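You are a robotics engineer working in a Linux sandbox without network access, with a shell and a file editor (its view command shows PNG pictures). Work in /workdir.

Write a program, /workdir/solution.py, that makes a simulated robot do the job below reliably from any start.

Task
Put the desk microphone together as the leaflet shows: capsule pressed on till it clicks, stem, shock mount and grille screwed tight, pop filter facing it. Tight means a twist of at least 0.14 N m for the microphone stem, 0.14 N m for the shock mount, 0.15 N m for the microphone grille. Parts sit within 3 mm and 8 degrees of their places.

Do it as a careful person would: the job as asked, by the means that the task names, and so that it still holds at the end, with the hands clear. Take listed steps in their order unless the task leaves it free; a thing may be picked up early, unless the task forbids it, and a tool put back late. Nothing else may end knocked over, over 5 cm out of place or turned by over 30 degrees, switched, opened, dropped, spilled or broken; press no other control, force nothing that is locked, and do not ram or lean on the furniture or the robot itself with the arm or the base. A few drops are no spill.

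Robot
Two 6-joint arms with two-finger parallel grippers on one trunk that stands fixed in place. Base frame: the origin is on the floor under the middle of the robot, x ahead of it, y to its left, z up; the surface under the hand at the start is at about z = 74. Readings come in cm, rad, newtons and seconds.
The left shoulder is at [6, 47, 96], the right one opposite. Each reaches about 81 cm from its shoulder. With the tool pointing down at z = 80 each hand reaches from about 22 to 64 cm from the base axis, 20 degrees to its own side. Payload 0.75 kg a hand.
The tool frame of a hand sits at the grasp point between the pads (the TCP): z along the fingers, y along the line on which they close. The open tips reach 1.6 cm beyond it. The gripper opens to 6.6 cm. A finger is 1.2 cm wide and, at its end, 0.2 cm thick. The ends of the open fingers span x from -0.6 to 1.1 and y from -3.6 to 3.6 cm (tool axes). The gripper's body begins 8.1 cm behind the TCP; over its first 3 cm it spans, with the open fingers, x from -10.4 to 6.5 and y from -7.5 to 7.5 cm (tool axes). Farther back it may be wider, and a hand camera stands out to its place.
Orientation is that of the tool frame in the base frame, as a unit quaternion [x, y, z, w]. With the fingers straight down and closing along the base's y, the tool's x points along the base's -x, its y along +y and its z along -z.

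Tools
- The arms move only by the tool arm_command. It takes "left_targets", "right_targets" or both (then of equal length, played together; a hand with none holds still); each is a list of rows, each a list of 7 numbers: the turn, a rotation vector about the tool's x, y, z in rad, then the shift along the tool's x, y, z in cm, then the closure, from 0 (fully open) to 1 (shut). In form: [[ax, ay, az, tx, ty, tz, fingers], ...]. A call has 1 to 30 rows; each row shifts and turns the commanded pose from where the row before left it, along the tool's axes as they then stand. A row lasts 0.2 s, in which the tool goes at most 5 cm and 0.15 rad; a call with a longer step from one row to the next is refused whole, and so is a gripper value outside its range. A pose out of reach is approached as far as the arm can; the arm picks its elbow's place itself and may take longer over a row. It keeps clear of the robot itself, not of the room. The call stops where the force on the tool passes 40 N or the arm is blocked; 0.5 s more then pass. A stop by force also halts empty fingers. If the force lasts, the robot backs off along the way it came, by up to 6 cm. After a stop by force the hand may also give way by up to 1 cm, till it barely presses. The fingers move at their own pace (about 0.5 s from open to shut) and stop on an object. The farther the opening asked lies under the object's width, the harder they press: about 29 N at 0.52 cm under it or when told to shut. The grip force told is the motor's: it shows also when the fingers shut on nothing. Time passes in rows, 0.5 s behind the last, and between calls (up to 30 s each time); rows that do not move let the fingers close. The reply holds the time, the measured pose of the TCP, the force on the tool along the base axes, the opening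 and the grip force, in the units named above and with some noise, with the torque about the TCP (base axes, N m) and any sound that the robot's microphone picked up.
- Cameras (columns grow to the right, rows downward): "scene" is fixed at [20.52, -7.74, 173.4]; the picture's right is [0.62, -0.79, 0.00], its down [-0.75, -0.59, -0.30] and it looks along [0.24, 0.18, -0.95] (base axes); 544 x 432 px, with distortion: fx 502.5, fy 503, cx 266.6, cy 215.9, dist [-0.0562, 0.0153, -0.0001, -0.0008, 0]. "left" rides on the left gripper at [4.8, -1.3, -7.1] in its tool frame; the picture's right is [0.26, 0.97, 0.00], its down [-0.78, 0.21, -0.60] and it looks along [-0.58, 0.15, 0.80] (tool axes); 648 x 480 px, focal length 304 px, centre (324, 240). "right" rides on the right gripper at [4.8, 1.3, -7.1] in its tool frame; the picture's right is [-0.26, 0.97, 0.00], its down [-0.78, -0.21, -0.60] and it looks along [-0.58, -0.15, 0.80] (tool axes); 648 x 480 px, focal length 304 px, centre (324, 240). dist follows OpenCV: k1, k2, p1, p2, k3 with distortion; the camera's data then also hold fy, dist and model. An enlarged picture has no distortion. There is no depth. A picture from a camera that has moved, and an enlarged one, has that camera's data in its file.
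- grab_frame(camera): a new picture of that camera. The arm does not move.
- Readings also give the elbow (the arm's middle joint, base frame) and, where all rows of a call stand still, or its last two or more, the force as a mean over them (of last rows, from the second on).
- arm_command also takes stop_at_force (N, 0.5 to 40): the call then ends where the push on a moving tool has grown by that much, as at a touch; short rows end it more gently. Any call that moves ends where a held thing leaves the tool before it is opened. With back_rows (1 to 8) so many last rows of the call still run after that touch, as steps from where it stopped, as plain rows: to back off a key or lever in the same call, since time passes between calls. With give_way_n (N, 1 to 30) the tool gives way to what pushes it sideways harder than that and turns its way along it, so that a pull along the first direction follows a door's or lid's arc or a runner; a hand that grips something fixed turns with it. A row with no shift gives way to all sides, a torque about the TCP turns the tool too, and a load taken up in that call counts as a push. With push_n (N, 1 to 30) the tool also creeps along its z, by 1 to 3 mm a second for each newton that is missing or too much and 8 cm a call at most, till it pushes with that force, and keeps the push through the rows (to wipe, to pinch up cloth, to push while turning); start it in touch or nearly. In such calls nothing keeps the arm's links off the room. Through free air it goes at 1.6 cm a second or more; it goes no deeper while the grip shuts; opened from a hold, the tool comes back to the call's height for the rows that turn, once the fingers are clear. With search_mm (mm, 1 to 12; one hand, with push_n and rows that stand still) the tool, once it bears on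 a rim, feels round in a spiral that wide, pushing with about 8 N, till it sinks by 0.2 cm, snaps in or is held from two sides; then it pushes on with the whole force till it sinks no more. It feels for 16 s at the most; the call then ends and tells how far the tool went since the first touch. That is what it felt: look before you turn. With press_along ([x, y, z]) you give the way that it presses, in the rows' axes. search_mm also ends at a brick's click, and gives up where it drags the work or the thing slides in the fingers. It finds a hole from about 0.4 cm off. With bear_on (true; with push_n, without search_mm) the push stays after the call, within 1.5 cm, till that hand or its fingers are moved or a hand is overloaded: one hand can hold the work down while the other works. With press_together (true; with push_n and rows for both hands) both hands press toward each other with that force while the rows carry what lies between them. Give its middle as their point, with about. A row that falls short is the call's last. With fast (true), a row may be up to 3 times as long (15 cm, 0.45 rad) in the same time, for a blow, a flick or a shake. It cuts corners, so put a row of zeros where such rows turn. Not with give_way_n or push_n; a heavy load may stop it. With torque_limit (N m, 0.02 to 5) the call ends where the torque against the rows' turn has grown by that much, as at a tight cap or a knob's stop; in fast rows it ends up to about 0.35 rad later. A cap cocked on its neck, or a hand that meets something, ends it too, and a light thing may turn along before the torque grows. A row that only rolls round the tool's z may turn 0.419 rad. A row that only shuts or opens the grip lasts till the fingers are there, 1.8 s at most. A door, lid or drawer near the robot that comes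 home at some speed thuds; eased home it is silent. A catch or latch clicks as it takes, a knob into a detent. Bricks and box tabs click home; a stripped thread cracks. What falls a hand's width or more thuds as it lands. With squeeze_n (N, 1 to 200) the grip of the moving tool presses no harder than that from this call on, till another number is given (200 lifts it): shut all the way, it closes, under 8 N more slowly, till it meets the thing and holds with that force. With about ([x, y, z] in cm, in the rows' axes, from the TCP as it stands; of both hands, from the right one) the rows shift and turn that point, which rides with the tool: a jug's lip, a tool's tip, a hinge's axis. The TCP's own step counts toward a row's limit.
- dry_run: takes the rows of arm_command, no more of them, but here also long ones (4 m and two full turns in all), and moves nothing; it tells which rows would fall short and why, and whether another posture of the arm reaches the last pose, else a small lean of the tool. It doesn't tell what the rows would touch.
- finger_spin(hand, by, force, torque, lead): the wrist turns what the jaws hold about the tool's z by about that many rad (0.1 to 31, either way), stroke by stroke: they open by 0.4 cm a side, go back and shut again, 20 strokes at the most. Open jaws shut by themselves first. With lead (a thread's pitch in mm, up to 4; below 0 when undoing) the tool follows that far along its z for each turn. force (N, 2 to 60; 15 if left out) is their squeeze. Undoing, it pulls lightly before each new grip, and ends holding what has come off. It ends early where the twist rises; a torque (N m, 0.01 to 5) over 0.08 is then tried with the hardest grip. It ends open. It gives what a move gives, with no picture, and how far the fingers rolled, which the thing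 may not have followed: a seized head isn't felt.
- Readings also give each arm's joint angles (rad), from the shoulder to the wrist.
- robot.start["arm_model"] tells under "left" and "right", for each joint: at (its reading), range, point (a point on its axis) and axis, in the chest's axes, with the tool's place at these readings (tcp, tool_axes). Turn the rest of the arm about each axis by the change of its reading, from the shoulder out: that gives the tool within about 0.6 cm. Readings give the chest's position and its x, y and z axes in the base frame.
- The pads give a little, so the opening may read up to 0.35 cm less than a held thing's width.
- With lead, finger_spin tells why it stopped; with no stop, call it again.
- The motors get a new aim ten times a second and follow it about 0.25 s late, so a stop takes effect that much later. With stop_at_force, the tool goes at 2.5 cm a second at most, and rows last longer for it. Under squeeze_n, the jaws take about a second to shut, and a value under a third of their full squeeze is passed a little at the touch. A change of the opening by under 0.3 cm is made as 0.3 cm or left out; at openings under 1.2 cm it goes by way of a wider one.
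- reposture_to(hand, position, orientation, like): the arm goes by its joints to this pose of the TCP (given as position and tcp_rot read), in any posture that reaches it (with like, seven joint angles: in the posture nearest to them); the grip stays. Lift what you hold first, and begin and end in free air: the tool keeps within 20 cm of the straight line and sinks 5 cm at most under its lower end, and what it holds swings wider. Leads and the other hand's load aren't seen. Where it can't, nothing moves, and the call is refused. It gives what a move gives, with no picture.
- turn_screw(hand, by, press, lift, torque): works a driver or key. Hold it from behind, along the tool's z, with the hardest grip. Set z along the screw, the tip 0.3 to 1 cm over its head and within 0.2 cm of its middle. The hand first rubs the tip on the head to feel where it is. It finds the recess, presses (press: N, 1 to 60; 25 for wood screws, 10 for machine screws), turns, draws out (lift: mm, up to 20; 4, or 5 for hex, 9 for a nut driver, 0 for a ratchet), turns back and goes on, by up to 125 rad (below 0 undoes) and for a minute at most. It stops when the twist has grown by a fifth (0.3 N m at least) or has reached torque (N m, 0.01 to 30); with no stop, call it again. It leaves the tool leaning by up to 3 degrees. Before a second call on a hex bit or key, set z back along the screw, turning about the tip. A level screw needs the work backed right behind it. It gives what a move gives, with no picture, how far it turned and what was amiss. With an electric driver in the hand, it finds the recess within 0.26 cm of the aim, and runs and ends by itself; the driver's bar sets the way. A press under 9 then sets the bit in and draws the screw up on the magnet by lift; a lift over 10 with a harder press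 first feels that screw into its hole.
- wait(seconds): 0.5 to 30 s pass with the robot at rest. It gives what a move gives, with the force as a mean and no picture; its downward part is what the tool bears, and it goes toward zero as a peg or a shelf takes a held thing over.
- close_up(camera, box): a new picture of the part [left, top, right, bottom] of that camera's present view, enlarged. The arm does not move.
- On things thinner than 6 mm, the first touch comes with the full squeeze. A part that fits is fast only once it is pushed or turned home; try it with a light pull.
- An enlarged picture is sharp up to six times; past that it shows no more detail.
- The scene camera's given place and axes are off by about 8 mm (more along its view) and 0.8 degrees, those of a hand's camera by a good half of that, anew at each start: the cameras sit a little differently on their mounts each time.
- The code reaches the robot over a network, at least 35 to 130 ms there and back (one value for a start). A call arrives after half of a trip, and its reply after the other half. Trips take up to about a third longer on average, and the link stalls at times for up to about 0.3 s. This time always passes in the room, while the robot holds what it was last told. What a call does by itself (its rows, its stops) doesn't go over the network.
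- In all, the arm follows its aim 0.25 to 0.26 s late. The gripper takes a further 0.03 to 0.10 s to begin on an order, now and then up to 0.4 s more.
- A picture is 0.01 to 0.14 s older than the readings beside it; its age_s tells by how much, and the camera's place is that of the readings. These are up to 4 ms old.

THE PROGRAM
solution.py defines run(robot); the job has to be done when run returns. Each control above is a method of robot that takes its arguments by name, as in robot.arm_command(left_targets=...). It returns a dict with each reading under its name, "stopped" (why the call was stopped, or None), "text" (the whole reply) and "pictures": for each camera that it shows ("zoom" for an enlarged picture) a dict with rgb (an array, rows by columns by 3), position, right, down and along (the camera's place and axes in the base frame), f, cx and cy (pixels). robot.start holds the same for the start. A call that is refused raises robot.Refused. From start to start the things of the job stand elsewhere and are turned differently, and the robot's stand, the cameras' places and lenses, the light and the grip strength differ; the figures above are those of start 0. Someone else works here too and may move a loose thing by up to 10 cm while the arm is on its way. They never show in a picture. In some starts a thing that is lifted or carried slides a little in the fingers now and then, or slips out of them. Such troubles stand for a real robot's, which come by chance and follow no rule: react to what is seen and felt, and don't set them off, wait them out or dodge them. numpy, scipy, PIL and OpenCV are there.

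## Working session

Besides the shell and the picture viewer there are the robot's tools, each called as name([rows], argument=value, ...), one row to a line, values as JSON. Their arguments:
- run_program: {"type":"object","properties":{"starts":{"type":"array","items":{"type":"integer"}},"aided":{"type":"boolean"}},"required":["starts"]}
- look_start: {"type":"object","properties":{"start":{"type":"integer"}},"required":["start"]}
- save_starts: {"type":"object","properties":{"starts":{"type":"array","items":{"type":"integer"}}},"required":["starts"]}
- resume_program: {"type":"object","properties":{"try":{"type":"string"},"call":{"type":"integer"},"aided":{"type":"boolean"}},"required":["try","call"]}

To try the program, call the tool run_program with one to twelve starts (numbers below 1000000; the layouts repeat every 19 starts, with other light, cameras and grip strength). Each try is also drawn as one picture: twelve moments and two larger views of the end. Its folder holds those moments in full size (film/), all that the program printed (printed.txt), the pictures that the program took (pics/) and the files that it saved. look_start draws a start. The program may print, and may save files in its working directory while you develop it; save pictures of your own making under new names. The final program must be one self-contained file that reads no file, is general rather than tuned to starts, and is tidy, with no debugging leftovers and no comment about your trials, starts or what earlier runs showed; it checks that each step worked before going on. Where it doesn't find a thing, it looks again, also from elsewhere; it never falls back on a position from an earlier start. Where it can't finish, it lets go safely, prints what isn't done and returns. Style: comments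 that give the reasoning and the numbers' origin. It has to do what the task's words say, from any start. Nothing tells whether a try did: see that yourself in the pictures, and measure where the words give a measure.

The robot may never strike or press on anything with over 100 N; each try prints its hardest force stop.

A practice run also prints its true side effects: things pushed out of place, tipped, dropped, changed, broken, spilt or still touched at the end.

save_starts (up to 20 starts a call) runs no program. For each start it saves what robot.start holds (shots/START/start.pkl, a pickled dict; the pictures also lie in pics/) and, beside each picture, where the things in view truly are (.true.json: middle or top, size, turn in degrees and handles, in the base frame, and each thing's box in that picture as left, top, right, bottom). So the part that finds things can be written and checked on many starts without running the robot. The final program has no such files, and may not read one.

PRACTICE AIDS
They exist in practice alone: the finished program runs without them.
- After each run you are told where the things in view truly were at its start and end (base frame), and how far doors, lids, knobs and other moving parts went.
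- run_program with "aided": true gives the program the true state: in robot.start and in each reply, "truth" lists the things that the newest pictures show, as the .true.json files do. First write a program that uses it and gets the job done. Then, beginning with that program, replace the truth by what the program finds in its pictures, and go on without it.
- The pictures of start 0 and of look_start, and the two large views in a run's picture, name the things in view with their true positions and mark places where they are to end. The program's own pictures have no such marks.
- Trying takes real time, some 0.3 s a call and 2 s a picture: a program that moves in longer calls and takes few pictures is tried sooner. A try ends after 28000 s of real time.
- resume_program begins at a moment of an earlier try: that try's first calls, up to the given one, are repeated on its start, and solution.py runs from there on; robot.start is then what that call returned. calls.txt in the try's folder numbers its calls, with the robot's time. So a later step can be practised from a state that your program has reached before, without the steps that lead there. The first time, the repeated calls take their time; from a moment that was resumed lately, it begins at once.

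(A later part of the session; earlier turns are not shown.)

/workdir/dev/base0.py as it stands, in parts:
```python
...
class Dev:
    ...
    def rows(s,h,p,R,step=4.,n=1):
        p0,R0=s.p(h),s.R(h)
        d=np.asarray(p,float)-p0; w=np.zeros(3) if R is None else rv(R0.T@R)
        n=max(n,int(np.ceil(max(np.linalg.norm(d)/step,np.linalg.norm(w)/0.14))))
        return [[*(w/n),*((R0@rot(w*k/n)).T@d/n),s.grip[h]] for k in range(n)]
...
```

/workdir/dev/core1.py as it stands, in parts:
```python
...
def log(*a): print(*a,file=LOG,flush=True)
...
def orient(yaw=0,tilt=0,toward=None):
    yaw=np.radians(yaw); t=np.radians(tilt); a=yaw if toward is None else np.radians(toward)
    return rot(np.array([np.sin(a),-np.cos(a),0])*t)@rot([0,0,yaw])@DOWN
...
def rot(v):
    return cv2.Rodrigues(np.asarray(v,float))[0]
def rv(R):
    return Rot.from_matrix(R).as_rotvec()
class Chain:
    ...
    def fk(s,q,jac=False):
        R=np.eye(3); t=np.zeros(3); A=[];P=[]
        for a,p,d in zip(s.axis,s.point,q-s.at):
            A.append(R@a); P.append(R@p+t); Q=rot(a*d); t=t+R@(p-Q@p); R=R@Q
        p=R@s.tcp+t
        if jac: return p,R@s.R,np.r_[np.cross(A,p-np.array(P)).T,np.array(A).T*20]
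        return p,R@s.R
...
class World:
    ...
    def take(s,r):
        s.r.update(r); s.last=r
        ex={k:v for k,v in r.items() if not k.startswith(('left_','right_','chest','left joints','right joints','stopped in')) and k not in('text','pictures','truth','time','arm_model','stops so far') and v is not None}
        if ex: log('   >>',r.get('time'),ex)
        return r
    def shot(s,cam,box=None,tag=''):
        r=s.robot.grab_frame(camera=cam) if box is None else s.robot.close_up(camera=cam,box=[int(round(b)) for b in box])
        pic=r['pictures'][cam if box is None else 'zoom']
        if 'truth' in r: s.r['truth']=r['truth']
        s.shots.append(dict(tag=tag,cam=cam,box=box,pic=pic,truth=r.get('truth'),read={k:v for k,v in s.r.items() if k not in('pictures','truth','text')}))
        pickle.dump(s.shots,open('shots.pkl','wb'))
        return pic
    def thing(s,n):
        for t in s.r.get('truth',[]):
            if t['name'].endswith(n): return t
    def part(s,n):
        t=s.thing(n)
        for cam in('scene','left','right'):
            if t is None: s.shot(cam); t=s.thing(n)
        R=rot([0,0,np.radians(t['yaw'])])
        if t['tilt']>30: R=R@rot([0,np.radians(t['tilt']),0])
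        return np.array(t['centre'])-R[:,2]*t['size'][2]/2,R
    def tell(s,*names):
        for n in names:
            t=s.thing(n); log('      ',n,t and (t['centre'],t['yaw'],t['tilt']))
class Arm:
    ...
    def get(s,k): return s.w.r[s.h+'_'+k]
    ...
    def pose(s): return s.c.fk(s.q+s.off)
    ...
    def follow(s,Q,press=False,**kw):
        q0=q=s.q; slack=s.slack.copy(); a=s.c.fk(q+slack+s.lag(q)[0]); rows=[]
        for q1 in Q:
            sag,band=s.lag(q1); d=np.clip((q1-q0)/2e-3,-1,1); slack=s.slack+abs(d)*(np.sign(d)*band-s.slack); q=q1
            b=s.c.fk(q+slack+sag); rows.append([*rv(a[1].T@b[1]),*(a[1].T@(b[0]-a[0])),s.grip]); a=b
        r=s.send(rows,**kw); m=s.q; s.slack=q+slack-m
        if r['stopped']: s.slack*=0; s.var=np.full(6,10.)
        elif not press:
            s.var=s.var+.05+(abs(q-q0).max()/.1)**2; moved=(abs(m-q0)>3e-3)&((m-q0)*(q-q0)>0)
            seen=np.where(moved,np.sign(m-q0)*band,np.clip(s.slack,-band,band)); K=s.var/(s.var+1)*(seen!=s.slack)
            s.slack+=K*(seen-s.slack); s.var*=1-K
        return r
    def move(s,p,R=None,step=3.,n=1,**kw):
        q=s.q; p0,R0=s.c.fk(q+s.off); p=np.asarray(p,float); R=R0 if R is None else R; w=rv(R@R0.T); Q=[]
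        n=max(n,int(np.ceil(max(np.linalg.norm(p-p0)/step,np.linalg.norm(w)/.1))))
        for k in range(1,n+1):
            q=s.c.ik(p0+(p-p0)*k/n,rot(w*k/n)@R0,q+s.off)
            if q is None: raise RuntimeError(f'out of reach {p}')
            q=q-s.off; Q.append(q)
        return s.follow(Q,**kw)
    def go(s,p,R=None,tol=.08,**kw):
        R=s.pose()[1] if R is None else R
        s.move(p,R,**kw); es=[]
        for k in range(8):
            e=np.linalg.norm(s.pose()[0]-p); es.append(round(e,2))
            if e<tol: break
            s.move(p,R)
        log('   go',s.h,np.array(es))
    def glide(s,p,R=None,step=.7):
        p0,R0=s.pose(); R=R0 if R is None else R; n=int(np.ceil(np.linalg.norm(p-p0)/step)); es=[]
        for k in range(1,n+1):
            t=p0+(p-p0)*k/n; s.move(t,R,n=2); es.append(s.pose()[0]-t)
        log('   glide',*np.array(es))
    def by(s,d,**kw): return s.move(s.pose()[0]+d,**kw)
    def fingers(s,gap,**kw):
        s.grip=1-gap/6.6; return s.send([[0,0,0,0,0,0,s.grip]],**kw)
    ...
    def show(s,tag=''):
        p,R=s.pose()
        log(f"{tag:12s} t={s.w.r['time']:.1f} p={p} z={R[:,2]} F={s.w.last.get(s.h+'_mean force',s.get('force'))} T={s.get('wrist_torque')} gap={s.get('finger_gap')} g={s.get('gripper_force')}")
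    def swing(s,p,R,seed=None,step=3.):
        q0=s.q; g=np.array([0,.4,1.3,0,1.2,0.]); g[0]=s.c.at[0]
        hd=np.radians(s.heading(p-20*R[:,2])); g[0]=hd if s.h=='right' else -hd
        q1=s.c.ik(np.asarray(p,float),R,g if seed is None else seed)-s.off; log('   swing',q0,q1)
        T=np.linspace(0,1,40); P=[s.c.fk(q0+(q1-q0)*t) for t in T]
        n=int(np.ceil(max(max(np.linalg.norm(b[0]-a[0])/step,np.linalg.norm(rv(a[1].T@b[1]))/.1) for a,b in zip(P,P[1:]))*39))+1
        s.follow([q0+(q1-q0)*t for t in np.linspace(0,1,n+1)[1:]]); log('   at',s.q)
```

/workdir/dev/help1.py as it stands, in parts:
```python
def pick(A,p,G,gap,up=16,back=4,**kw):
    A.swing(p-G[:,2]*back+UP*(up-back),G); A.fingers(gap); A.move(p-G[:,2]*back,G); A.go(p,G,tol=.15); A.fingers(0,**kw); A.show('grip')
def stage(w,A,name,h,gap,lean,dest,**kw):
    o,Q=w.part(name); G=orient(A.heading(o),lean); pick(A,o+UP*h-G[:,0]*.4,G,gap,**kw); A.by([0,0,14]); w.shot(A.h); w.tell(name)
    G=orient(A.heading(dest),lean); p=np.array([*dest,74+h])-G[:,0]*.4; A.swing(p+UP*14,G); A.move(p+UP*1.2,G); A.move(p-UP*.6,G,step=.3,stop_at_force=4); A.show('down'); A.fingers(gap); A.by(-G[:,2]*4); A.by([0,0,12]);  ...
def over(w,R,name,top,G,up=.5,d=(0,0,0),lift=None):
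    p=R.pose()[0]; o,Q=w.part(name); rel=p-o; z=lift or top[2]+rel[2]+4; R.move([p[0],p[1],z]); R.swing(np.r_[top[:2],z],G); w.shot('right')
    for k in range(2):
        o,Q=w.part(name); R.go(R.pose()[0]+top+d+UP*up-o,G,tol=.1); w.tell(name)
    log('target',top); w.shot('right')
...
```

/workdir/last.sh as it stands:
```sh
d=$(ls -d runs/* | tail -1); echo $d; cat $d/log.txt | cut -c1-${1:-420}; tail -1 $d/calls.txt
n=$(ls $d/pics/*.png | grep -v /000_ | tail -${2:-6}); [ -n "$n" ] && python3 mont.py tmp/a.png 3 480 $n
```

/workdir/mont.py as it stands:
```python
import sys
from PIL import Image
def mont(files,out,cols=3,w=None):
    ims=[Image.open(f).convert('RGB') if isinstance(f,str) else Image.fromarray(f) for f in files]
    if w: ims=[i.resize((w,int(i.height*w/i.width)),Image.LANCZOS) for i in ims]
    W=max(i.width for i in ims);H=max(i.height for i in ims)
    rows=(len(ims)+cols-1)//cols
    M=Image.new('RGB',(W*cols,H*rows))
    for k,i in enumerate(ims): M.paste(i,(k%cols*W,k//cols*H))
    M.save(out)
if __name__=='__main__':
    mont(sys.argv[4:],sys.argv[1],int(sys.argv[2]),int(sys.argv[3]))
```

```bash
cd /workdir; sh last.sh 200 3 | grep -v glide
```

```text
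runs/026_start1
   swing [0.72 0.17 1.49 0.   1.5  0.71] [ 0.93  0.57  1.29  0.07  1.29 -0.04]
   at [ 0.93  0.58  1.3   0.07  1.28 -0.04]
[35. -6. 86.] 0 mean [ 0.01 -0.   -0.07  0.01  0.02  0.  ] sd [0.07 0.08 0.09 0.04 0.04 0.05] diff sd [0.05 0.06 0.08]
[35. -6. 86.] 1 mean [-0.03 -0.01 -0.07  0.03  0.01  0.01] sd [0.1  0.09 0.14 0.07 0.06 0.04] diff sd [0.14 0.07 0.15]
[35. -6. 86.] 2 mean [ 0.    0.02 -0.06  0.03 -0.04  0.02] sd [0.07 0.1  0.08 0.06 0.05 0.14] diff sd [0.1  0.09 0.19]
[35. -6. 86.] 3 mean [ 0.01 -0.03 -0.04  0.01 -0.01 -0.04] sd [0.04 0.08 0.05 0.09 0.07 0.12] diff sd [0.07 0.02 0.11]
   swing [ 0.93  0.61  1.34  0.07  1.2  -0.04] [ 0.93  0.52  1.15  0.07  1.49 -0.04]
   at [ 0.93  0.53  1.13  0.07  1.49 -0.03]
[35. -6. 93.] 0 mean [ 0.03  0.02 -0.05  0.01  0.03 -0.03] sd [0.08 0.04 0.05 0.05 0.03 0.04] diff sd [0.06 0.06 0.04]
[35. -6. 93.] 1 mean [-0.    0.02 -0.05  0.02  0.   -0.04] sd [0.04 0.06 0.08 0.04 0.06 0.07] diff sd [0.03 0.08 0.13]
[35. -6. 93.] 2 mean [-0.01  0.01 -0.03  0.02 -0.01  0.01] sd [0.05 0.04 0.13 0.05 0.08 0.09] diff sd [0.06 0.08 0.16]
[35. -6. 93.] 3 mean [ 0.02  0.   -0.    0.03  0.01 -0.08] sd [0.06 0.05 0.1  0.05 0.05 0.15] diff sd [0.07 0.02 0.1 ]
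   swing [ 0.92  0.53  1.22  0.07  1.39 -0.05] [ 0.61  0.27  1.65  0.07  1.23 -0.04]
   at [ 0.61  0.28  1.65  0.07  1.23 -0.03]
[ 40. -22.  90.] 0 mean [-0.04 -0.01 -0.08  0.03  0.    0.  ] sd [0.1  0.07 0.08 0.07 0.04 0.09] diff sd [0.1  0.05 0.09]
[ 40. -22.  90.] 1 mean [ 0.02 -0.02 -0.04 -0.02  0.   -0.06] sd [0.03 0.07 0.08 0.05 0.04 0.05] diff sd [0.06 0.06 0.08]
[ 40. -22.  90.] 2 mean [-0.01  0.03 -0.04 -0.05  0.02 -0.03] sd [0.04 0.05 0.06 0.07 0.06 0.05] diff sd [0.08 0.07 0.05]
[ 40. -22.  90.] 3 mean [ 0.03  0.   -0.05  0.    0.03 -0.08] sd [0.05 0.04 0.03 0.05 0.04 0.06] diff sd [0.05 0.03 0.08]
364 393.6 s arm_command
```

```bash
cd /workdir; cat >> dev/help1.py <<'E'
def tap(A,t,G,top=.45,depth=.45,step=.25,give=.22):
    A.move(t+UP*(top+.8),G); A.move(t+UP*top,G); z=A.pose()[0][2]-t[2]; zs=[z]
    while True:
        z=min(z,A.pose()[0][2]-t[2])-step; A.move(t+UP*z,G,press=True); e=A.pose()[0]-t; zs.append(e[2])
        if e[2]-z>give or e[2]<-depth: return e,np.array(zs)
def capture(w,R,name,top,G,ds,sunk=.25,a0=0,**kw):
    t=R.pose()[0]+top-w.part(name)[0]
    for i,d in enumerate(ds):
        a=a0+i*2.4; d=d*np.array([np.cos(a),np.sin(a),0]); e,zs=tap(R,t+d,G,**kw); w.shot(R.h) if w.thing(name) is None else 0
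        log('aim',d,'at',e+d,zs,R.get('force'),w.thing(name) and w.thing(name)['tilt'])
        if e[2]<-sunk: break
    return t
E
cat > dev/exp1.py <<'E'
def run(robot):
    w=World(robot,1); L,R=w.L,w.R; w.shot('right')
    G=orient(50); R.by(UP*1.5); R.move(R.pose()[0]+UP*.5,G); w.tell('mount')
    t=capture(w,R,'mount',np.array([36.5,-7.5,80.8]),G,(.3,.3,.25,.25,.2,.2,.2,.15,.15,.15,.1,.1,0,0))
    R.by(-UP*.3,press=True); w.tell('mount'); R.show(); log(R.pose()[0]-t)
    for k in range(3):
        r=w.take(robot.finger_spin(hand='right',by=31,force=15,torque=.2,lead=1.2)); R.show('spin'); w.shot('right'); w.tell('mount','stem','base'); log(R.pose()[0]-t)
        if r['stopped']: break
E
cat dev/core1.py dev/help1.py dev/exp1.py > solution.py
```

```text
(no output)
```

resume_program(try="019_start1", call=156, aided=true)

```text
start 1: the program ran to its end; ended at 511 s after 45 calls; force stops 0; side effects: none; picture: runs/027_start1/film.png
truly, at the start (base frame, cm): microphone base middle [43.3, -2.9, 75.6], turned 86.0 degrees; microphone body middle [62.6, -7.8, 78.6], turned 104.0 degrees; foam windshield middle [41.4, -15.4, 76.8], turned -94.0 degrees; pop filter post middle [52.8, -16.1, 81.0], turned -76.0 degrees; pop filter middle [54.8, -24.3, 80.2], turned -76.0 degrees; microphone stem middle [48.9, 17.6, 75.2], turned 83.0 degrees; shock mount middle [67.9, 20.7, 76.2], turned -75.0 degrees; microphone capsule middle [54.7, -4.5, 74.9], turned -64.0 degrees; microphone grille middle [41.7, 11.9, 76.2], turned -143.0 degrees; peg board middle [54.0, -20.9, 75.2], turned -76.0 degrees; red sign letter middle [47.5, 26.0, 77.6], turned -98.0 degrees
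truly, at the end (base frame, cm): microphone base middle [37.3, -7.4, 75.6], turned 86.0 degrees; microphone body middle [62.6, -7.8, 78.6], turned 104.0 degrees; foam windshield middle [41.3, -16.0, 76.8], turned -92.0 degrees; pop filter post middle [52.8, -16.1, 81.0], turned -76.0 degrees; pop filter middle [54.8, -24.3, 80.2], turned -76.0 degrees; microphone stem middle [35.7, -7.3, 78.5], turned -178.0 degrees; shock mount middle [35.7, -7.3, 82.1], turned -153.0 degrees; microphone capsule middle [54.7, -4.5, 74.9], turned -64.0 degrees; microphone grille middle [41.7, 11.9, 76.2], turned -143.0 degrees; peg board middle [54.0, -20.9, 75.2], turned -76.0 degrees; red sign letter middle [47.5, 26.0, 77.6], turned -98.0 degrees; pink sign letter middle [48.0, 35.5, 77.6], turned -75.0 degrees; purple sign letter middle [47.5, 45.0, 77.6], turned -102.0 degrees; microphone leaflet middle [78.4, -13.7, 87.3], turned -95.0 degrees; orange sign letter middle [48.0, 54.5, 77.6], turned 80.0 degrees
```

```bash
cd /workdir; sh last.sh 200 3 | grep -v glide
```

```text
runs/027_start1
       mount ([36.2, -7.9, 84.5], -138.0, 1)
aim [0.3 0.  0. ] at [ 0.38 -0.01 -0.  ] [ 0.47  0.36  0.11 -0.  ] [-0.7, -1.9, 5.6] 0
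aim [-0.22  0.2   0.  ] at [-0.02  0.21  0.  ] [0.66 0.44 0.29 0.   0.  ] [0.7, -1.0, 5.1] 0
aim [ 0.02 -0.25  0.  ] at [ 0.14 -0.13 -0.1 ] [ 0.84  0.51  0.06 -0.   -0.1 ] [-0.6, 0.3, 9.0] 1
aim [0.15 0.2  0.  ] at [ 0.22  0.33 -0.16] [ 0.48  0.23  0.15 -0.11 -0.16] [-0.8, -0.3, 7.0] 1
aim [-0.2  -0.03  0.  ] at [-0.19 -0.03 -0.14] [ 0.55  0.41  0.15 -0.07 -0.14] [-1.0, -2.5, 1.0] 2
aim [ 0.17 -0.11  0.  ] at [ 0.08  0.08 -0.67] [ 0.7   0.55  0.41  0.12 -0.14 -0.37 -0.67] [-1.7, -1.0, 5.8] 0
       mount ([36.5, -7.5, 82.6], -141.0, 0)
             t=404.4 p=[36.71 -7.36 83.46] z=[-0.  0. -1.] F=[-2.2, -3.6, 7.4] T=[0.0, 0.14, 0.04] gap=5.38 g=28.9
[ 0.08  0.08 -0.68]
   >> 464.9 {'fingers rolled': 18.326, 'strokes': 7}
spin         t=464.9 p=[36.3  -7.36 82.59] z=[-0.02 -0.02 -1.  ] F=[-0.3, -0.52, -1.24] T=[-0.04, 0.07, -0.01] gap=6.59 g=0.1
       mount ([36.2, -7.6, 82.2], -111.0, 0)
       stem ([36.2, -7.6, 78.5], -166.0, 0)
       base ([37.8, -7.4, 75.6], 95.0, 0)
[-0.32  0.08 -1.55]
   >> 510.9 {'stopped': 'the twist at the wrist rose to the torque asked for', 'fingers rolled': 6.667, 'strokes': 5}
spin         t=510.9 p=[35.81 -7.21 81.69] z=[-0.   -0.02 -1.  ] F=[-0.31, -0.02, -0.42] T=[-0.01, 0.01, 0.01] gap=6.57 g=0.1
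       mount ([35.7, -7.3, 82.1], -153.0, 0)
       stem ([35.7, -7.3, 78.5], -178.0, 0)
       base ([37.3, -7.4, 75.6], 86.0, 0)
[-0.81  0.24 -2.45]
201 510.9 s grab_frame
```

```bash
cd /workdir; python3 - <<'E'
s=open('dev/help1.py').read()
s=s.replace("A.move(p-G[:,2]*back,G); A.go(p,G,tol=.15); A.fingers(0,**kw)","A.move(p-G[:,2]*back,G); A.glide(p,G,step=1); A.fingers(0,**kw)")
s+='''
def axis(w):
    o,Q=w.part('base'); return o+Q@[0,1.63,0]
'''
open('dev/help1.py','w').write(s)
s=open('dev/core1.py').read()
s=s.replace("t=p0+(p-p0)*k/n; s.move(t,R,n=2)","t=p0+(p-p0)*k/n; s.move(t,R)")
open('dev/core1.py','w').write(s)
E
cat > dev/exp1.py <<'E'
def run(robot):
    w=World(robot,1); L,R=w.L,w.R; w.shot('right'); R.by(UP*14)
    stage(w,R,'body',6.5,5.8,35,[42,-36],up=14)
    o,Q=w.part('body'); G=orient(20); pick(R,o+UP*6.8-G[:,0]*.4,G,5.8); w.tell('body')
    G=orient(50); top=axis(w)+UP*10.2; over(w,R,'body',top,G,up=1.5)
    t=capture(w,R,'body',top,G,(.4,.3,.3,.25,.25,.2,.2,.2,.15,.15,.15,.1,.1,0,0),sunk=.6,depth=4)
    w.tell('body','mount'); w.shot('right')
E
cat dev/core1.py dev/help1.py dev/exp1.py > solution.py
```

```text
(no output)
```

resume_program(try="027_start1", call=201, aided=true)

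```text
start 1: the program crashed; ended at 522 s after 11 calls; force stops 0; side effects: mic body is still touched; picture: runs/028_start1/film.png
truly, at the start (base frame, cm): microphone base middle [43.3, -2.9, 75.6], turned 86.0 degrees; microphone body middle [62.6, -7.8, 78.6], turned 104.0 degrees; foam windshield middle [41.4, -15.4, 76.8], turned -94.0 degrees; pop filter post middle [52.8, -16.1, 81.0], turned -76.0 degrees; pop filter middle [54.8, -24.3, 80.2], turned -76.0 degrees; microphone stem middle [48.9, 17.6, 75.2], turned 83.0 degrees; shock mount middle [67.9, 20.7, 76.2], turned -75.0 degrees; microphone capsule middle [54.7, -4.5, 74.9], turned -64.0 degrees; microphone grille middle [41.7, 11.9, 76.2], turned -143.0 degrees; peg board middle [54.0, -20.9, 75.2], turned -76.0 degrees; red sign letter middle [47.5, 26.0, 77.6], turned -98.0 degrees
truly, at the end (base frame, cm): microphone base middle [37.3, -7.4, 75.6], turned 86.0 degrees; microphone body middle [62.6, -7.8, 78.6], turned 104.0 degrees; foam windshield middle [41.3, -16.0, 76.8], turned -92.0 degrees; pop filter post middle [52.8, -16.1, 81.0], turned -76.0 degrees; pop filter middle [54.8, -24.3, 80.2], turned -76.0 degrees; shock mount middle [35.7, -7.3, 82.1], turned -153.0 degrees; microphone capsule middle [54.7, -4.5, 74.9], turned -64.0 degrees; microphone grille middle [41.7, 11.9, 76.2], turned -143.0 degrees; microphone leaflet middle [78.4, -13.7, 87.3], turned -95.0 degrees; peg board middle [54.0, -20.9, 75.2], turned -76.0 degrees; red sign letter middle [47.5, 26.0, 77.6], turned -98.0 degrees; pink sign letter middle [48.0, 35.5, 77.6], turned -75.0 degrees; green sign letter middle [68.5, 30.0, 77.6], turned 105.0 degrees; purple sign letter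 middle [47.5, 45.0, 77.6], turned -102.0 degrees; orange sign letter middle [48.0, 54.5, 77.6], turned 80.0 degrees
Traceback (most recent call last):
  File "solution.py", line 167, in run
    stage(w,R,'body',6.5,5.8,35,[42,-36],up=14)
    ~~~~~^^^^^^^^^^^^^^^^^^^^^^^^^^^^^^^^^^^^^^
  File "solution.py", line 133, in stage
    o,Q=w.part(name); G=orient(A.heading(o),lean); pick(A,o+UP*h-G[:,0]*.4,G,gap,**kw); A.by([0,0,14]); w.shot(A.h); w.tell(name)
                                                                                        ~~~~^^^^^^^^^^
  File "solution.py", line 114, in by
    def by(s,d,**kw): return s.move(s.pose()[0]+d,**kw)
                             ~~~~~~^^^^^^^^^^^^^^^^^^^^
  File "solution.py", line 100, in move
    return s.follow(Q,**kw)
           ~~~~~~~~^^^^^^^^
  File "solution.py", line 86, in follow
    r=s.send(rows,**kw); m=s.q; s.slack=q+slack-m
  File "solution.py", line 75, in send
    r=s.w.take(s.w.robot.arm_command(**{s.h+'_targets':[[float(x) for x in q] for q in rows[i:i+30]]},**kw))
               ~~~~~~~~~~~~~~~~~~~~~^^^^^^^^^^^^^^^^^^^^^^^^^^^^^^^^^^^^^^^^^^^^^^^^^^^^^^^^^^^^^^^^^^^^^^^
Refused: row 1 steps farther than a row can; nothing moved
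```

```bash
cd /workdir; sh last.sh 260 6 | grep -v -e swing -e '   at'
```

```text
runs/028_start1
   glide [0.05 0.   0.13] [ 0.06 -0.02  0.09] [-0.04 -0.06  0.11] [-0.02  0.04 -0.02]
grip         t=522.0 p=[62.88 -7.53 80.74] z=[ 0.47  0.32 -0.82] F=[-3.63, -2.21, 1.03] T=[0.1, -0.11, -0.02] gap=4.12 g=33.1
211 522.0 s arm_command
```

View /workdir/tmp/a.png

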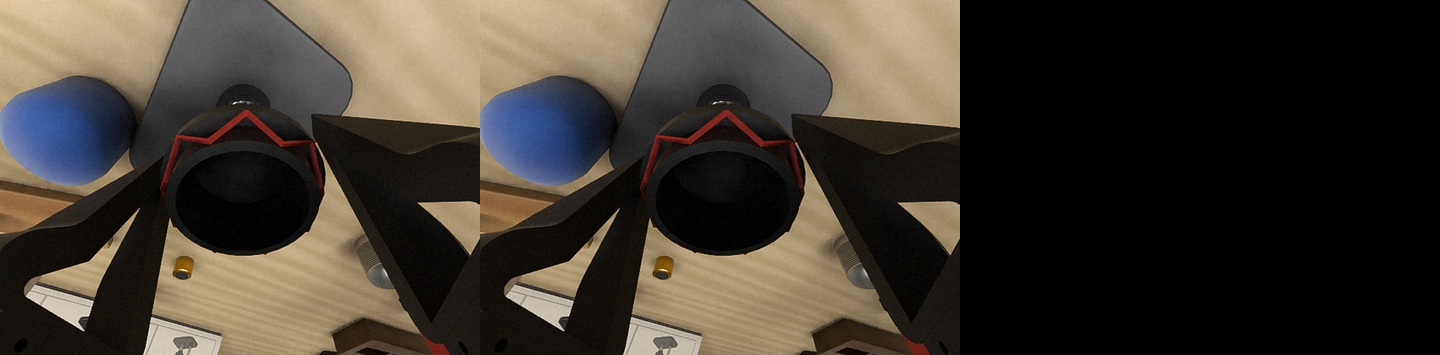

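```bash
cd /workdir; python3 - <<'E'
s=open('dev/core1.py').read()
s=s.replace("b=s.c.fk(q+slack+sag); rows.append([*rv(a[1].T@b[1]),*(a[1].T@(b[0]-a[0])),s.grip]); a=b",
"""b=s.c.fk(q+slack+sag); w=rv(a[1].T@b[1]); d=b[0]-a[0]; n=int(max(np.linalg.norm(w)/.145,np.linalg.norm(d)/4.8))+1
            rows+=[[*(w/n),*((a[1]@rot(w*k/n)).T@d/n),s.grip] for k in range(n)]; a=b""")
open('dev/core1.py','w').write(s)
E
cat dev/core1.py dev/help1.py dev/exp1.py > solution.py
```

```text
(no output)
```

resume_program(try="027_start1", call=201, aided=true)

```text
start 1: the program crashed; ended at 532 s after 16 calls; force stops 0; side effects: none; picture: runs/029_start1/film.png
truly, at the start (base frame, cm): microphone base middle [43.3, -2.9, 75.6], turned 86.0 degrees; microphone body middle [62.6, -7.8, 78.6], turned 104.0 degrees; foam windshield middle [41.4, -15.4, 76.8], turned -94.0 degrees; pop filter post middle [52.8, -16.1, 81.0], turned -76.0 degrees; pop filter middle [54.8, -24.3, 80.2], turned -76.0 degrees; microphone stem middle [48.9, 17.6, 75.2], turned 83.0 degrees; shock mount middle [67.9, 20.7, 76.2], turned -75.0 degrees; microphone capsule middle [54.7, -4.5, 74.9], turned -64.0 degrees; microphone grille middle [41.7, 11.9, 76.2], turned -143.0 degrees; peg board middle [54.0, -20.9, 75.2], turned -76.0 degrees; red sign letter middle [47.5, 26.0, 77.6], turned -98.0 degrees
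truly, at the end (base frame, cm): microphone base middle [37.3, -7.4, 75.6], turned 86.0 degrees; microphone body middle [45.2, -33.2, 78.6], turned 94.0 degrees; foam windshield middle [41.3, -16.0, 76.8], turned -92.0 degrees; pop filter post middle [39.6, -35.6, 81.1], turned -61.0 degrees; pop filter middle [43.5, -43.1, 80.2], turned -61.0 degrees; microphone stem middle [35.7, -7.3, 78.5], turned -178.0 degrees; shock mount middle [35.7, -7.3, 82.1], turned -153.0 degrees; microphone capsule middle [54.7, -4.5, 74.9], turned -64.0 degrees; microphone grille middle [41.7, 11.9, 76.2], turned -143.0 degrees; peg board middle [42.0, -39.9, 75.2], turned -61.0 degrees; wooden grip middle [53.0, -66.0, 77.7], turned -90.0 degrees; red sign letter middle [47.5, 26.0, 77.6], turned -98.0 degrees; pink sign letter middle [48.0, 35.5, 77.6], turned -75.0 degrees; purple sign letter middle [47.5, 45.0, 77.6], turned -102.0 degrees; microphone leaflet middle [78.4, -13.7, 87.3], turned -95.0 degrees; orange sign letter middle [48.0, 54.5, 77.6], turned 80.0 degrees
Traceback (most recent call last):
  File "solution.py", line 168, in run
    stage(w,R,'body',6.5,5.8,35,[42,-36],up=14)
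    ~~~~~^^^^^^^^^^^^^^^^^^^^^^^^^^^^^^^^^^^^^^
  File "solution.py", line 135, in stage
    G=orient(A.heading(dest),lean); p=np.array([*dest,74+h])-G[:,0]*.4; A.swing(p+UP*14,G); A.move(p+UP*1.2,G); A.move(p-UP*.6,G,step=.3,stop_at_force=4); A.show('down'); A.fingers(gap); A.by(-G[:,2]*4); A.by([0,0,12]); w.shot(A.h); w.tell(name)
                                                                                                                                                                                           ~~~~^^^^^^^^^^^
  File "solution.py", line 115, in by
    def by(s,d,**kw): return s.move(s.pose()[0]+d,**kw)
                             ~~~~~~^^^^^^^^^^^^^^^^^^^^
  File "solution.py", line 99, in move
    if q is None: raise RuntimeError(f'out of reach {p}')
                  ^^^^^^^^^^^^^^^^^^^^^^^^^^^^^^^^^^^^^^^
RuntimeError: out of reach [ 41.72 -34.22  84.91]
```

```bash
cd /workdir; sh last.sh 260 6 | grep -v -e swing -e '   at'
```

```text
runs/029_start1
   glide [ 0.16 -0.03  0.25] [ 0.06 -0.03  0.03] [-0.05 -0.04  0.12] [-0.06 -0.03  0.06]
grip         t=522.1 p=[62.84 -7.51 80.79] z=[ 0.47  0.32 -0.82] F=[-3.03, -1.75, 1.45] T=[0.01, 0.03, -0.02] gap=4.12 g=33.1
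   >> 524.2 {'stopped': 'stopped in row 6 (right hand): the arm was blocked; the commanded pose is now the measured one'}
       body ([61.8, -8.3, 86.1], 104.0, 5)
   >> 525.6 {'stopped': 'stopped in row 4 (right hand): the arm was blocked; the commanded pose is now the measured one'}
   >> 528.4 {'right hand out of reach, approached as far as the arm can': "row 9 (row 9: the arm can't take that pose from this posture; short by 0.7 cm and 0.017 rad)"}
   >> 530.7 {'stopped': "stopped in row 8 (right hand): the force on the tool changed by as much as was asked; the commanded pose now lies on the row's line, as far along as the tool got"}
down         t=530.7 p=[ 43.89 -33.47  81.65] z=[ 0.53  0.19 -0.83] F=[-2.0, 1.4, 1.1] T=[-0.29, 0.02, -0.03] gap=4.07 g=31.7
217 531.6 s arm_command
```

View /workdir/tmp/a.png

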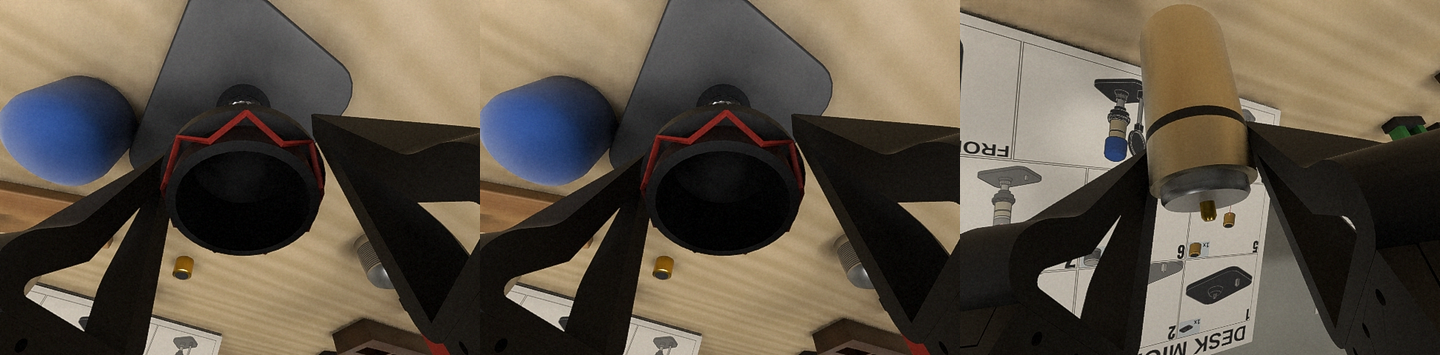

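```bash
cd /workdir; ls runs/029_start1/film; python3 mont.py tmp/a.png 2 640 $(ls runs/029_start1/film/*.png | sed -n '7,10p'); python3 - <<'E'
import pickle
S=pickle.load(open('runs/029_start1/shots.pkl','rb'))
print({k:v for k,v in S[-1]['read'].items() if k.startswith('right')})
E
```

```text
00_511s.png
01_511s.png
02_511s.png
03_511s.png
04_511s.png
05_511s.png
06_532s.png
07_532s.png
08_532s.png
09_532s.png
10_532s.png
11_532s.png
{'right_position': [62.35, -8.65, 88.43], 'right_tcp_rot': [-0.284, 0.925, 0.098, 0.235], 'right_force': [2.3, 1.1, -1.0], 'right_wrist_torque': [-0.03, 0.06, 0.0], 'right_finger_gap': 4.12, 'right_gripper_force': 33.1, 'right_joint angles': [0.581, 0.997, 0.0, 0.625, 0.063, 1.012, -0.033], 'right_elbow': [29.7, -31.39, 107.31], "right joints allow a turn about the tool's z of": [2.967, -2.967], 'right_mean force': [-3.03, -1.75, 1.45]}
```

View /workdir/tmp/a.png

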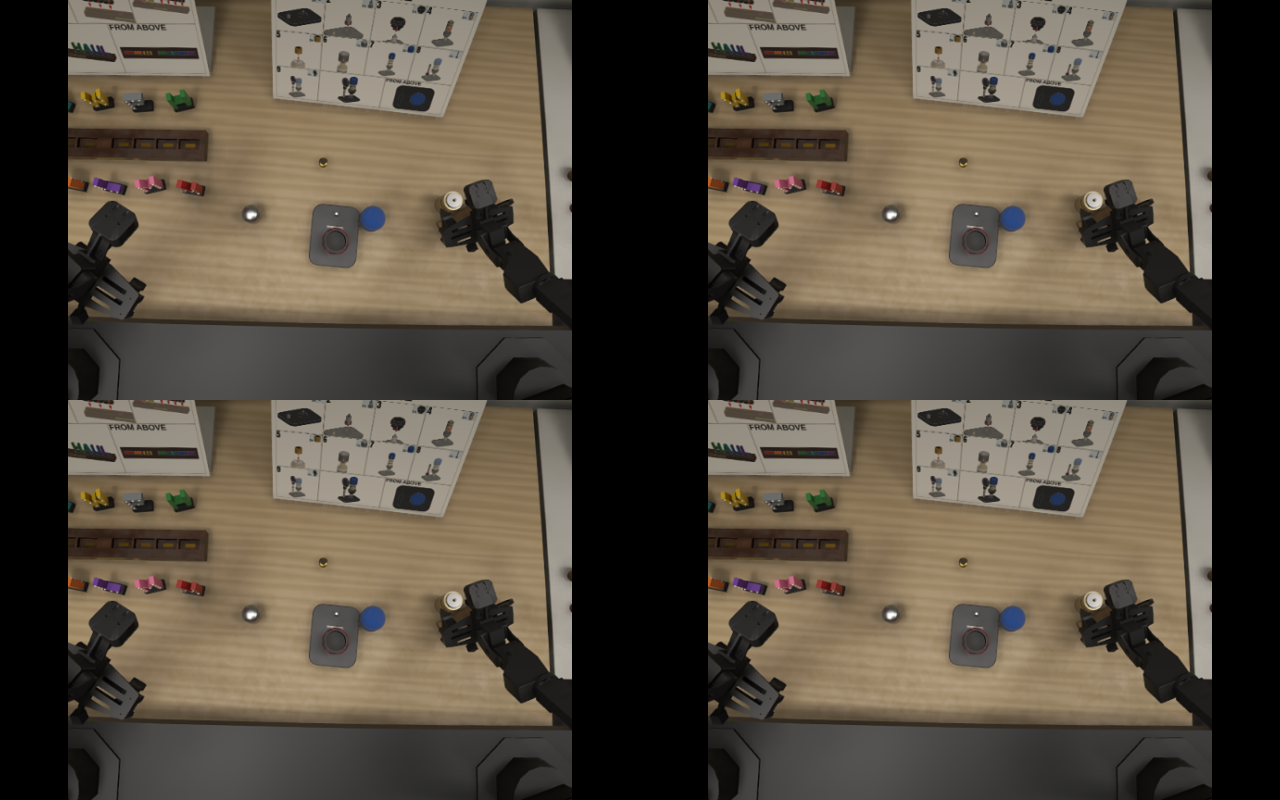

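```bash
cd /workdir; sed -n '200,218p' runs/029_start1/calls.txt; cat > dev/exp1.py <<'E'
def run(robot):
    w=World(robot,1); L,R=w.L,w.R; w.shot('right')
    G=R.pose()[1]
    for k in range(7):
        R.move(R.pose()[0]+UP*2,G,step=1); R.show(); log(R.q,R.slack*1e3); w.tell('body')
    w.shot('scene')
E
cat dev/core1.py dev/help1.py dev/exp1.py > solution.py
```

```text
200 510.9 s finger_spin
201 510.9 s grab_frame
202 511.0 s grab_frame
203 512.6 s arm_command
204 515.2 s arm_command
205 516.2 s arm_command
206 517.6 s arm_command
207 518.3 s arm_command
208 519.1 s arm_command
209 519.9 s arm_command
210 520.6 s arm_command
211 522.1 s arm_command
212 524.2 s arm_command
213 524.2 s grab_frame
214 525.6 s arm_command
215 528.4 s arm_command
216 530.7 s arm_command
217 531.6 s arm_command
```

resume_program(try="029_start1", call=211, aided=true)

```text
start 1: the program ran to its end; ended at 529 s after 9 calls; force stops 0; side effects: mic body is still touched; picture: runs/030_start1/film.png
truly, at the start (base frame, cm): microphone base middle [43.3, -2.9, 75.6], turned 86.0 degrees; microphone body middle [62.6, -7.8, 78.6], turned 104.0 degrees; foam windshield middle [41.4, -15.4, 76.8], turned -94.0 degrees; pop filter post middle [52.8, -16.1, 81.0], turned -76.0 degrees; pop filter middle [54.8, -24.3, 80.2], turned -76.0 degrees; microphone stem middle [48.9, 17.6, 75.2], turned 83.0 degrees; shock mount middle [67.9, 20.7, 76.2], turned -75.0 degrees; microphone capsule middle [54.7, -4.5, 74.9], turned -64.0 degrees; microphone grille middle [41.7, 11.9, 76.2], turned -143.0 degrees; peg board middle [54.0, -20.9, 75.2], turned -76.0 degrees; red sign letter middle [47.5, 26.0, 77.6], turned -98.0 degrees
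truly, at the end (base frame, cm): microphone base middle [37.3, -7.4, 75.6], turned 86.0 degrees; microphone body middle [62.4, -8.0, 91.2], turned 104.0 degrees; foam windshield middle [41.3, -16.0, 76.8], turned -92.0 degrees; pop filter post middle [52.8, -16.1, 81.0], turned -76.0 degrees; pop filter middle [54.8, -24.3, 80.2], turned -76.0 degrees; microphone stem middle [35.7, -7.3, 78.5], turned -178.0 degrees; shock mount middle [35.7, -7.3, 82.1], turned -153.0 degrees; microphone capsule middle [54.7, -4.5, 74.9], turned -64.0 degrees; microphone grille middle [41.7, 11.9, 76.2], turned -143.0 degrees; microphone leaflet middle [78.4, -13.7, 87.3], turned -95.0 degrees; peg board middle [54.0, -20.9, 75.2], turned -76.0 degrees; red sign letter middle [47.5, 26.0, 77.6], turned -98.0 degrees; pink sign letter middle [48.0, 35.5, 77.6], turned -75.0 degrees; purple sign letter middle [47.5, 45.0, 77.6], turned -102.0 degrees; green sign letter middle [68.5, 30.0, 77.6], turned 105.0 degrees; orange sign letter middle [48.0, 54.5, 77.6], turned 80.0 degrees
```

```bash
cd /workdir; sh last.sh 260 6 | grep -v -e swing -e '   at'
```

```text
runs/030_start1
             t=523.3 p=[62.56 -7.7  81.4 ] z=[ 0.45  0.32 -0.83] F=[3.1, 1.8, -4.4] T=[0.01, -0.05, 0.02] gap=4.12 g=33.1
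[ 0.58  1.03  0.81  0.07  0.73 -0.05] [  2.05 -21.53  -9.79   1.66   3.41  -1.35]
       body ([62.3, -8.0, 79.2], 104.0, 1)
             t=524.3 p=[62.6  -7.92 83.1 ] z=[ 0.47  0.32 -0.82] F=[5.1, 2.4, -3.7] T=[-0.02, 0.01, -0.01] gap=4.12 g=33.2
[ 0.58  0.99  0.85  0.06  0.71 -0.02] [  3.23 -20.41   7.72  -2.47  -2.47   0.12]
       body ([62.3, -8.2, 80.9], 103.0, 0)
             t=525.3 p=[62.62 -7.91 85.25] z=[ 0.47  0.32 -0.82] F=[1.0, 0.7, -4.5] T=[0.02, -0.07, 0.03] gap=4.12 g=33.0
[ 0.58  0.96  0.83  0.06  0.75 -0.03] [  0.17 -19.27  -7.72   6.51   1.31  -7.81]
       body ([62.4, -8.1, 83.0], 104.0, 0)
             t=526.2 p=[62.65 -7.73 87.61] z=[ 0.48  0.33 -0.81] F=[2.3, 2.1, -4.1] T=[0.01, -0.04, -0.03] gap=4.12 g=33.0
[ 0.58  0.93  0.81  0.06  0.8  -0.04] [ -2.33 -17.6   -8.51   1.45   5.29  -1.55]
       body ([62.4, -7.9, 85.4], 104.0, 1)
             t=527.2 p=[62.61 -7.77 89.48] z=[ 0.47  0.33 -0.82] F=[1.9, 0.2, -4.3] T=[0.05, -0.06, 0.0] gap=4.12 g=32.9
[ 0.58  0.92  0.77  0.06  0.85 -0.03] [  0.31 -16.32 -19.53  -4.01  12.15   3.07]
       body ([62.4, -8.0, 87.3], 104.0, 0)
             t=528.1 p=[62.74 -7.92 91.43] z=[ 0.48  0.32 -0.82] F=[0.8, 0.9, -4.7] T=[0.07, -0.04, 0.04] gap=4.12 g=32.6
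[ 0.58  0.91  0.71  0.05  0.92 -0.03] [  1.49 -20.38  -9.6    1.53   4.22  -3.61]
       body ([62.5, -8.1, 89.2], 104.0, 0)
             t=529.1 p=[62.64 -7.79 93.4 ] z=[ 0.47  0.33 -0.82] F=[0.7, 0.7, -3.4] T=[0.02, -0.09, -0.04] gap=4.12 g=32.5
[ 0.58  0.91  0.65  0.07  0.99 -0.04] [ -2.44 -20.81  -7.86   0.64   1.42  -2.59]
       body ([62.4, -8.0, 91.2], 104.0, 0)
220 529.2 s grab_frame
```

```bash
cd /workdir; sed -i 's/def move(s,p,R=None,step=3.,/def move(s,p,R=None,step=1.6,/; s/def swing(s,p,R,seed=None,step=3.)/def swing(s,p,R,seed=None,step=2.)/' dev/core1.py; cat > dev/exp1.py <<'E'
def run(robot):
    w=World(robot,1); L,A=w.L,w.R; R=A; w.shot('right')
    A.move([58,-5,96]); G=orient(20,35); A.swing([54,-38,97],G); p=np.array([52,-40,80.8]); A.move(p+UP*1.2,G); A.move(p-UP*.8,G,step=.3,stop_at_force=4); A.show('down'); A.fingers(5.8); A.by(UP*10); w.shot('right')
    o,Q=w.part('body'); G=orient(20); pick(R,o+UP*6.8-G[:,0]*.4,G,5.8,up=10); w.tell('body')
    G=orient(50); top=axis(w)+UP*10.2; over(w,R,'body',top,G,up=1.5)
    t=capture(w,R,'body',top,G,(.4,.3,.3,.25,.25,.2,.2,.2,.15,.15,.15,.1,.1,0,0),sunk=.6,depth=4)
    w.tell('body','mount'); w.shot('right')
E
cat dev/core1.py dev/help1.py dev/exp1.py > solution.py
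```

```text
(no output)
```

resume_program(try="030_start1", call=220, aided=true)

```text
start 1: the program ran to its end; ended at 590 s after 62 calls; force stops 0; side effects: mic body is still touched; picture: runs/031_start1/film.png
truly, at the start (base frame, cm): microphone base middle [43.3, -2.9, 75.6], turned 86.0 degrees; microphone body middle [62.6, -7.8, 78.6], turned 104.0 degrees; foam windshield middle [41.4, -15.4, 76.8], turned -94.0 degrees; pop filter post middle [52.8, -16.1, 81.0], turned -76.0 degrees; pop filter middle [54.8, -24.3, 80.2], turned -76.0 degrees; microphone stem middle [48.9, 17.6, 75.2], turned 83.0 degrees; shock mount middle [67.9, 20.7, 76.2], turned -75.0 degrees; microphone capsule middle [54.7, -4.5, 74.9], turned -64.0 degrees; microphone grille middle [41.7, 11.9, 76.2], turned -143.0 degrees; peg board middle [54.0, -20.9, 75.2], turned -76.0 degrees; red sign letter middle [47.5, 26.0, 77.6], turned -98.0 degrees
truly, at the end (base frame, cm): microphone base middle [37.3, -7.4, 75.6], turned 86.0 degrees; microphone body middle [35.8, -7.1, 86.2], turned 119.0 degrees; foam windshield middle [41.3, -16.0, 76.8], turned -92.0 degrees; pop filter post middle [52.8, -16.1, 81.0], turned -76.0 degrees; pop filter middle [54.8, -24.3, 80.2], turned -76.0 degrees; microphone stem middle [35.7, -7.3, 78.5], turned -178.0 degrees; shock mount middle [35.7, -7.2, 82.1], turned -153.0 degrees; microphone capsule middle [54.7, -4.5, 74.9], turned -64.0 degrees; microphone grille middle [41.7, 11.9, 76.2], turned -143.0 degrees; peg board middle [54.0, -20.9, 75.2], turned -76.0 degrees; red sign letter middle [47.5, 26.0, 77.6], turned -98.0 degrees; pink sign letter middle [48.0, 35.5, 77.6], turned -75.0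 degrees; purple sign letter middle [47.5, 45.0, 77.6], turned -102.0 degrees; microphone leaflet middle [78.4, -13.7, 87.3], turned -95.0 degrees; orange sign letter middle [48.0, 54.5, 77.6], turned 80.0 degrees
```

```bash
cd /workdir; sh last.sh 260 3 | grep -v -e swing -e '   at'
```

```text
runs/031_start1
   >> 539.8 {'stopped': "stopped in row 7 (right hand): the force on the tool changed by as much as was asked; the commanded pose now lies on the row's line, as far along as the tool got"}
down         t=539.8 p=[ 52.01 -39.96  80.78] z=[ 0.54  0.2  -0.82] F=[2.1, 2.4, 2.6] T=[0.1, -0.05, 0.01] gap=4.12 g=32.8
   glide [0.02 0.06 0.11] [0.02 0.09 0.07] [-0.08 -0.07  0.01] [-0.11  0.05 -0.07] [ 0.03  0.01 -0.08]
grip         t=552.0 p=[ 51.67 -40.1   80.65] z=[ 0.  0. -1.] F=[-1.42, 0.28, 2.37] T=[0.07, -0.04, -0.02] gap=4.12 g=33.0
       body ([51.3, -40.1, 78.6], 89.0, 0)
   go right [0.16 0.22 0.22 0.15 0.18 0.17 0.19 0.08]
       body ([35.7, -7.4, 90.4], 119.0, 0)
   go right [0.13 0.1 ]
       body ([35.7, -7.3, 90.3], 119.0, 0)
target [35.67 -7.29 84.2 ]
aim [0.4 0.  0. ] at [ 0.43  0.01 -0.02] [ 0.51  0.25 -0.02 -0.02] [-2.3, -3.0, 0.6] 0
aim [-0.22  0.2   0.  ] at [-0.05  0.21 -0.31] [ 0.5   0.09 -0.12 -0.26 -0.31] [-0.3, -3.0, 3.8] 0
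aim [ 0.03 -0.3   0.  ] at [ 0.04 -0.27  0.04] [0.63 0.3  0.13 0.04] [-0.4, -1.1, -0.9] 1
aim [0.15 0.2  0.  ] at [ 0.11  0.18 -2.7 ] [ 0.44  0.07 -0.18 -0.56 -0.75 -1.17 -1.29 -1.58 -1.75 -2.08 -2.3  -2.69 -2.7 ] [-2.0, -2.8, 10.2] 2
       body ([35.8, -7.1, 86.2], 119.0, 2)
       mount ([35.7, -7.2, 82.1], -153.0, 0)
282 590.3 s grab_frame
```

View /workdir/tmp/a.png

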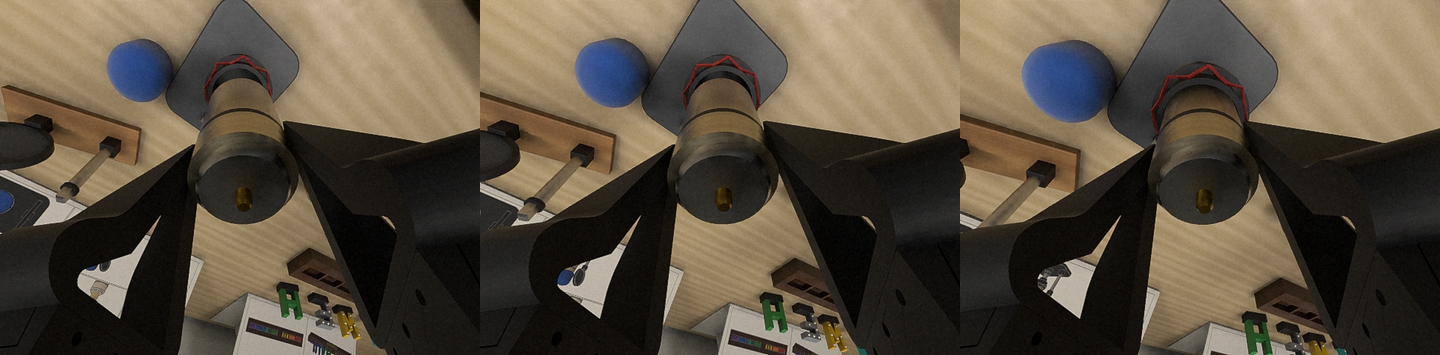

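```bash
cd /workdir; cat > dev/exp1.py <<'E'
def run(robot):
    w=World(robot,1); L,A=w.L,w.R; R=A; w.shot('right')
    R.by(-UP*.6,press=True,n=3); R.show('push'); w.tell('body'); R.by(UP*.05); R.fingers(5.5); R.by(UP*8); w.shot('right'); w.tell('body')
    o,Q=w.part('capsule'); G=orient(50,25); A.swing([48,-8,96],G); pick(A,o+UP*1.7-G[:,0]*.5,G,3.5,up=12); A.by(UP*15); w.tell('capsule')
    G=orient(20,25); A.swing([52,-38,94],G); p=np.array([52,-40,75.7]); A.move(p+UP*1.2,G); A.move(p-UP*.8,G,step=.3,stop_at_force=4); A.fingers(3.5); A.by(UP*6); w.shot('right')
    o,Q=w.part('capsule'); G=orient(20); pick(R,o+UP*1.95-G[:,0]*.5,G,3.5,up=8); w.tell('capsule'); w.shot('right')
    G=orient(50); bo=w.part('body')[0]; top=bo+UP*9.15; over(w,R,'capsule',top,G,up=1.5,lift=96)
    t=capture(w,R,'capsule',top,G,(.3,.3,.25,.25,.2,.2,.2,.15,.15,.15,.1,.1,0,0),sunk=.2,depth=1.5)
    w.tell('capsule','body'); w.shot('right')
    for k in range(5):
        R.by(-UP*.3*(k+1),press=True,n=3); R.show('push'); w.tell('capsule','body')
        if 'click' in w.last['text']: log(w.last['text'][-200:]); break
E
cat dev/core1.py dev/help1.py dev/exp1.py > solution.py
```

```text
(no output)
```

resume_program(try="031_start1", call=282, aided=true)

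```text
start 1: the program ran to its end; ended at 676 s after 85 calls; force stops 0; side effects: mic capsule is still touched; picture: runs/032_start1/film.png
truly, at the start (base frame, cm): microphone base middle [43.3, -2.9, 75.6], turned 86.0 degrees; microphone body middle [62.6, -7.8, 78.6], turned 104.0 degrees; foam windshield middle [41.4, -15.4, 76.8], turned -94.0 degrees; pop filter post middle [52.8, -16.1, 81.0], turned -76.0 degrees; pop filter middle [54.8, -24.3, 80.2], turned -76.0 degrees; microphone stem middle [48.9, 17.6, 75.2], turned 83.0 degrees; shock mount middle [67.9, 20.7, 76.2], turned -75.0 degrees; microphone capsule middle [54.7, -4.5, 74.9], turned -64.0 degrees; microphone grille middle [41.7, 11.9, 76.2], turned -143.0 degrees; peg board middle [54.0, -20.9, 75.2], turned -76.0 degrees; red sign letter middle [47.5, 26.0, 77.6], turned -98.0 degrees
truly, at the end (base frame, cm): microphone base middle [37.3, -7.4, 75.6], turned 86.0 degrees; microphone body middle [35.8, -7.1, 86.2], turned 120.0 degrees; foam windshield middle [41.3, -16.0, 76.8], turned -92.0 degrees; pop filter post middle [52.8, -16.1, 81.0], turned -76.0 degrees; pop filter middle [54.8, -24.3, 80.2], turned -76.0 degrees; microphone stem middle [35.7, -7.2, 78.5], turned -178.0 degrees; shock mount middle [35.7, -7.2, 82.1], turned -153.0 degrees; microphone capsule middle [36.0, -6.7, 91.1], turned -63.0 degrees; microphone grille middle [41.7, 11.9, 76.2], turned -143.0 degrees; peg board middle [54.0, -20.9, 75.2], turned -76.0 degrees; red sign letter middle [47.5, 26.0, 77.6], turned -98.0 degrees; pink sign letter middle [48.0, 35.5, 77.6], turned -75.0 degrees; purple sign letter middle [47.5, 45.0, 77.6], turned -102.0 degrees; microphone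 leaflet middle [78.4, -13.7, 87.3], turned -95.0 degrees; orange sign letter middle [48.0, 54.5, 77.6], turned 80.0 degrees
```

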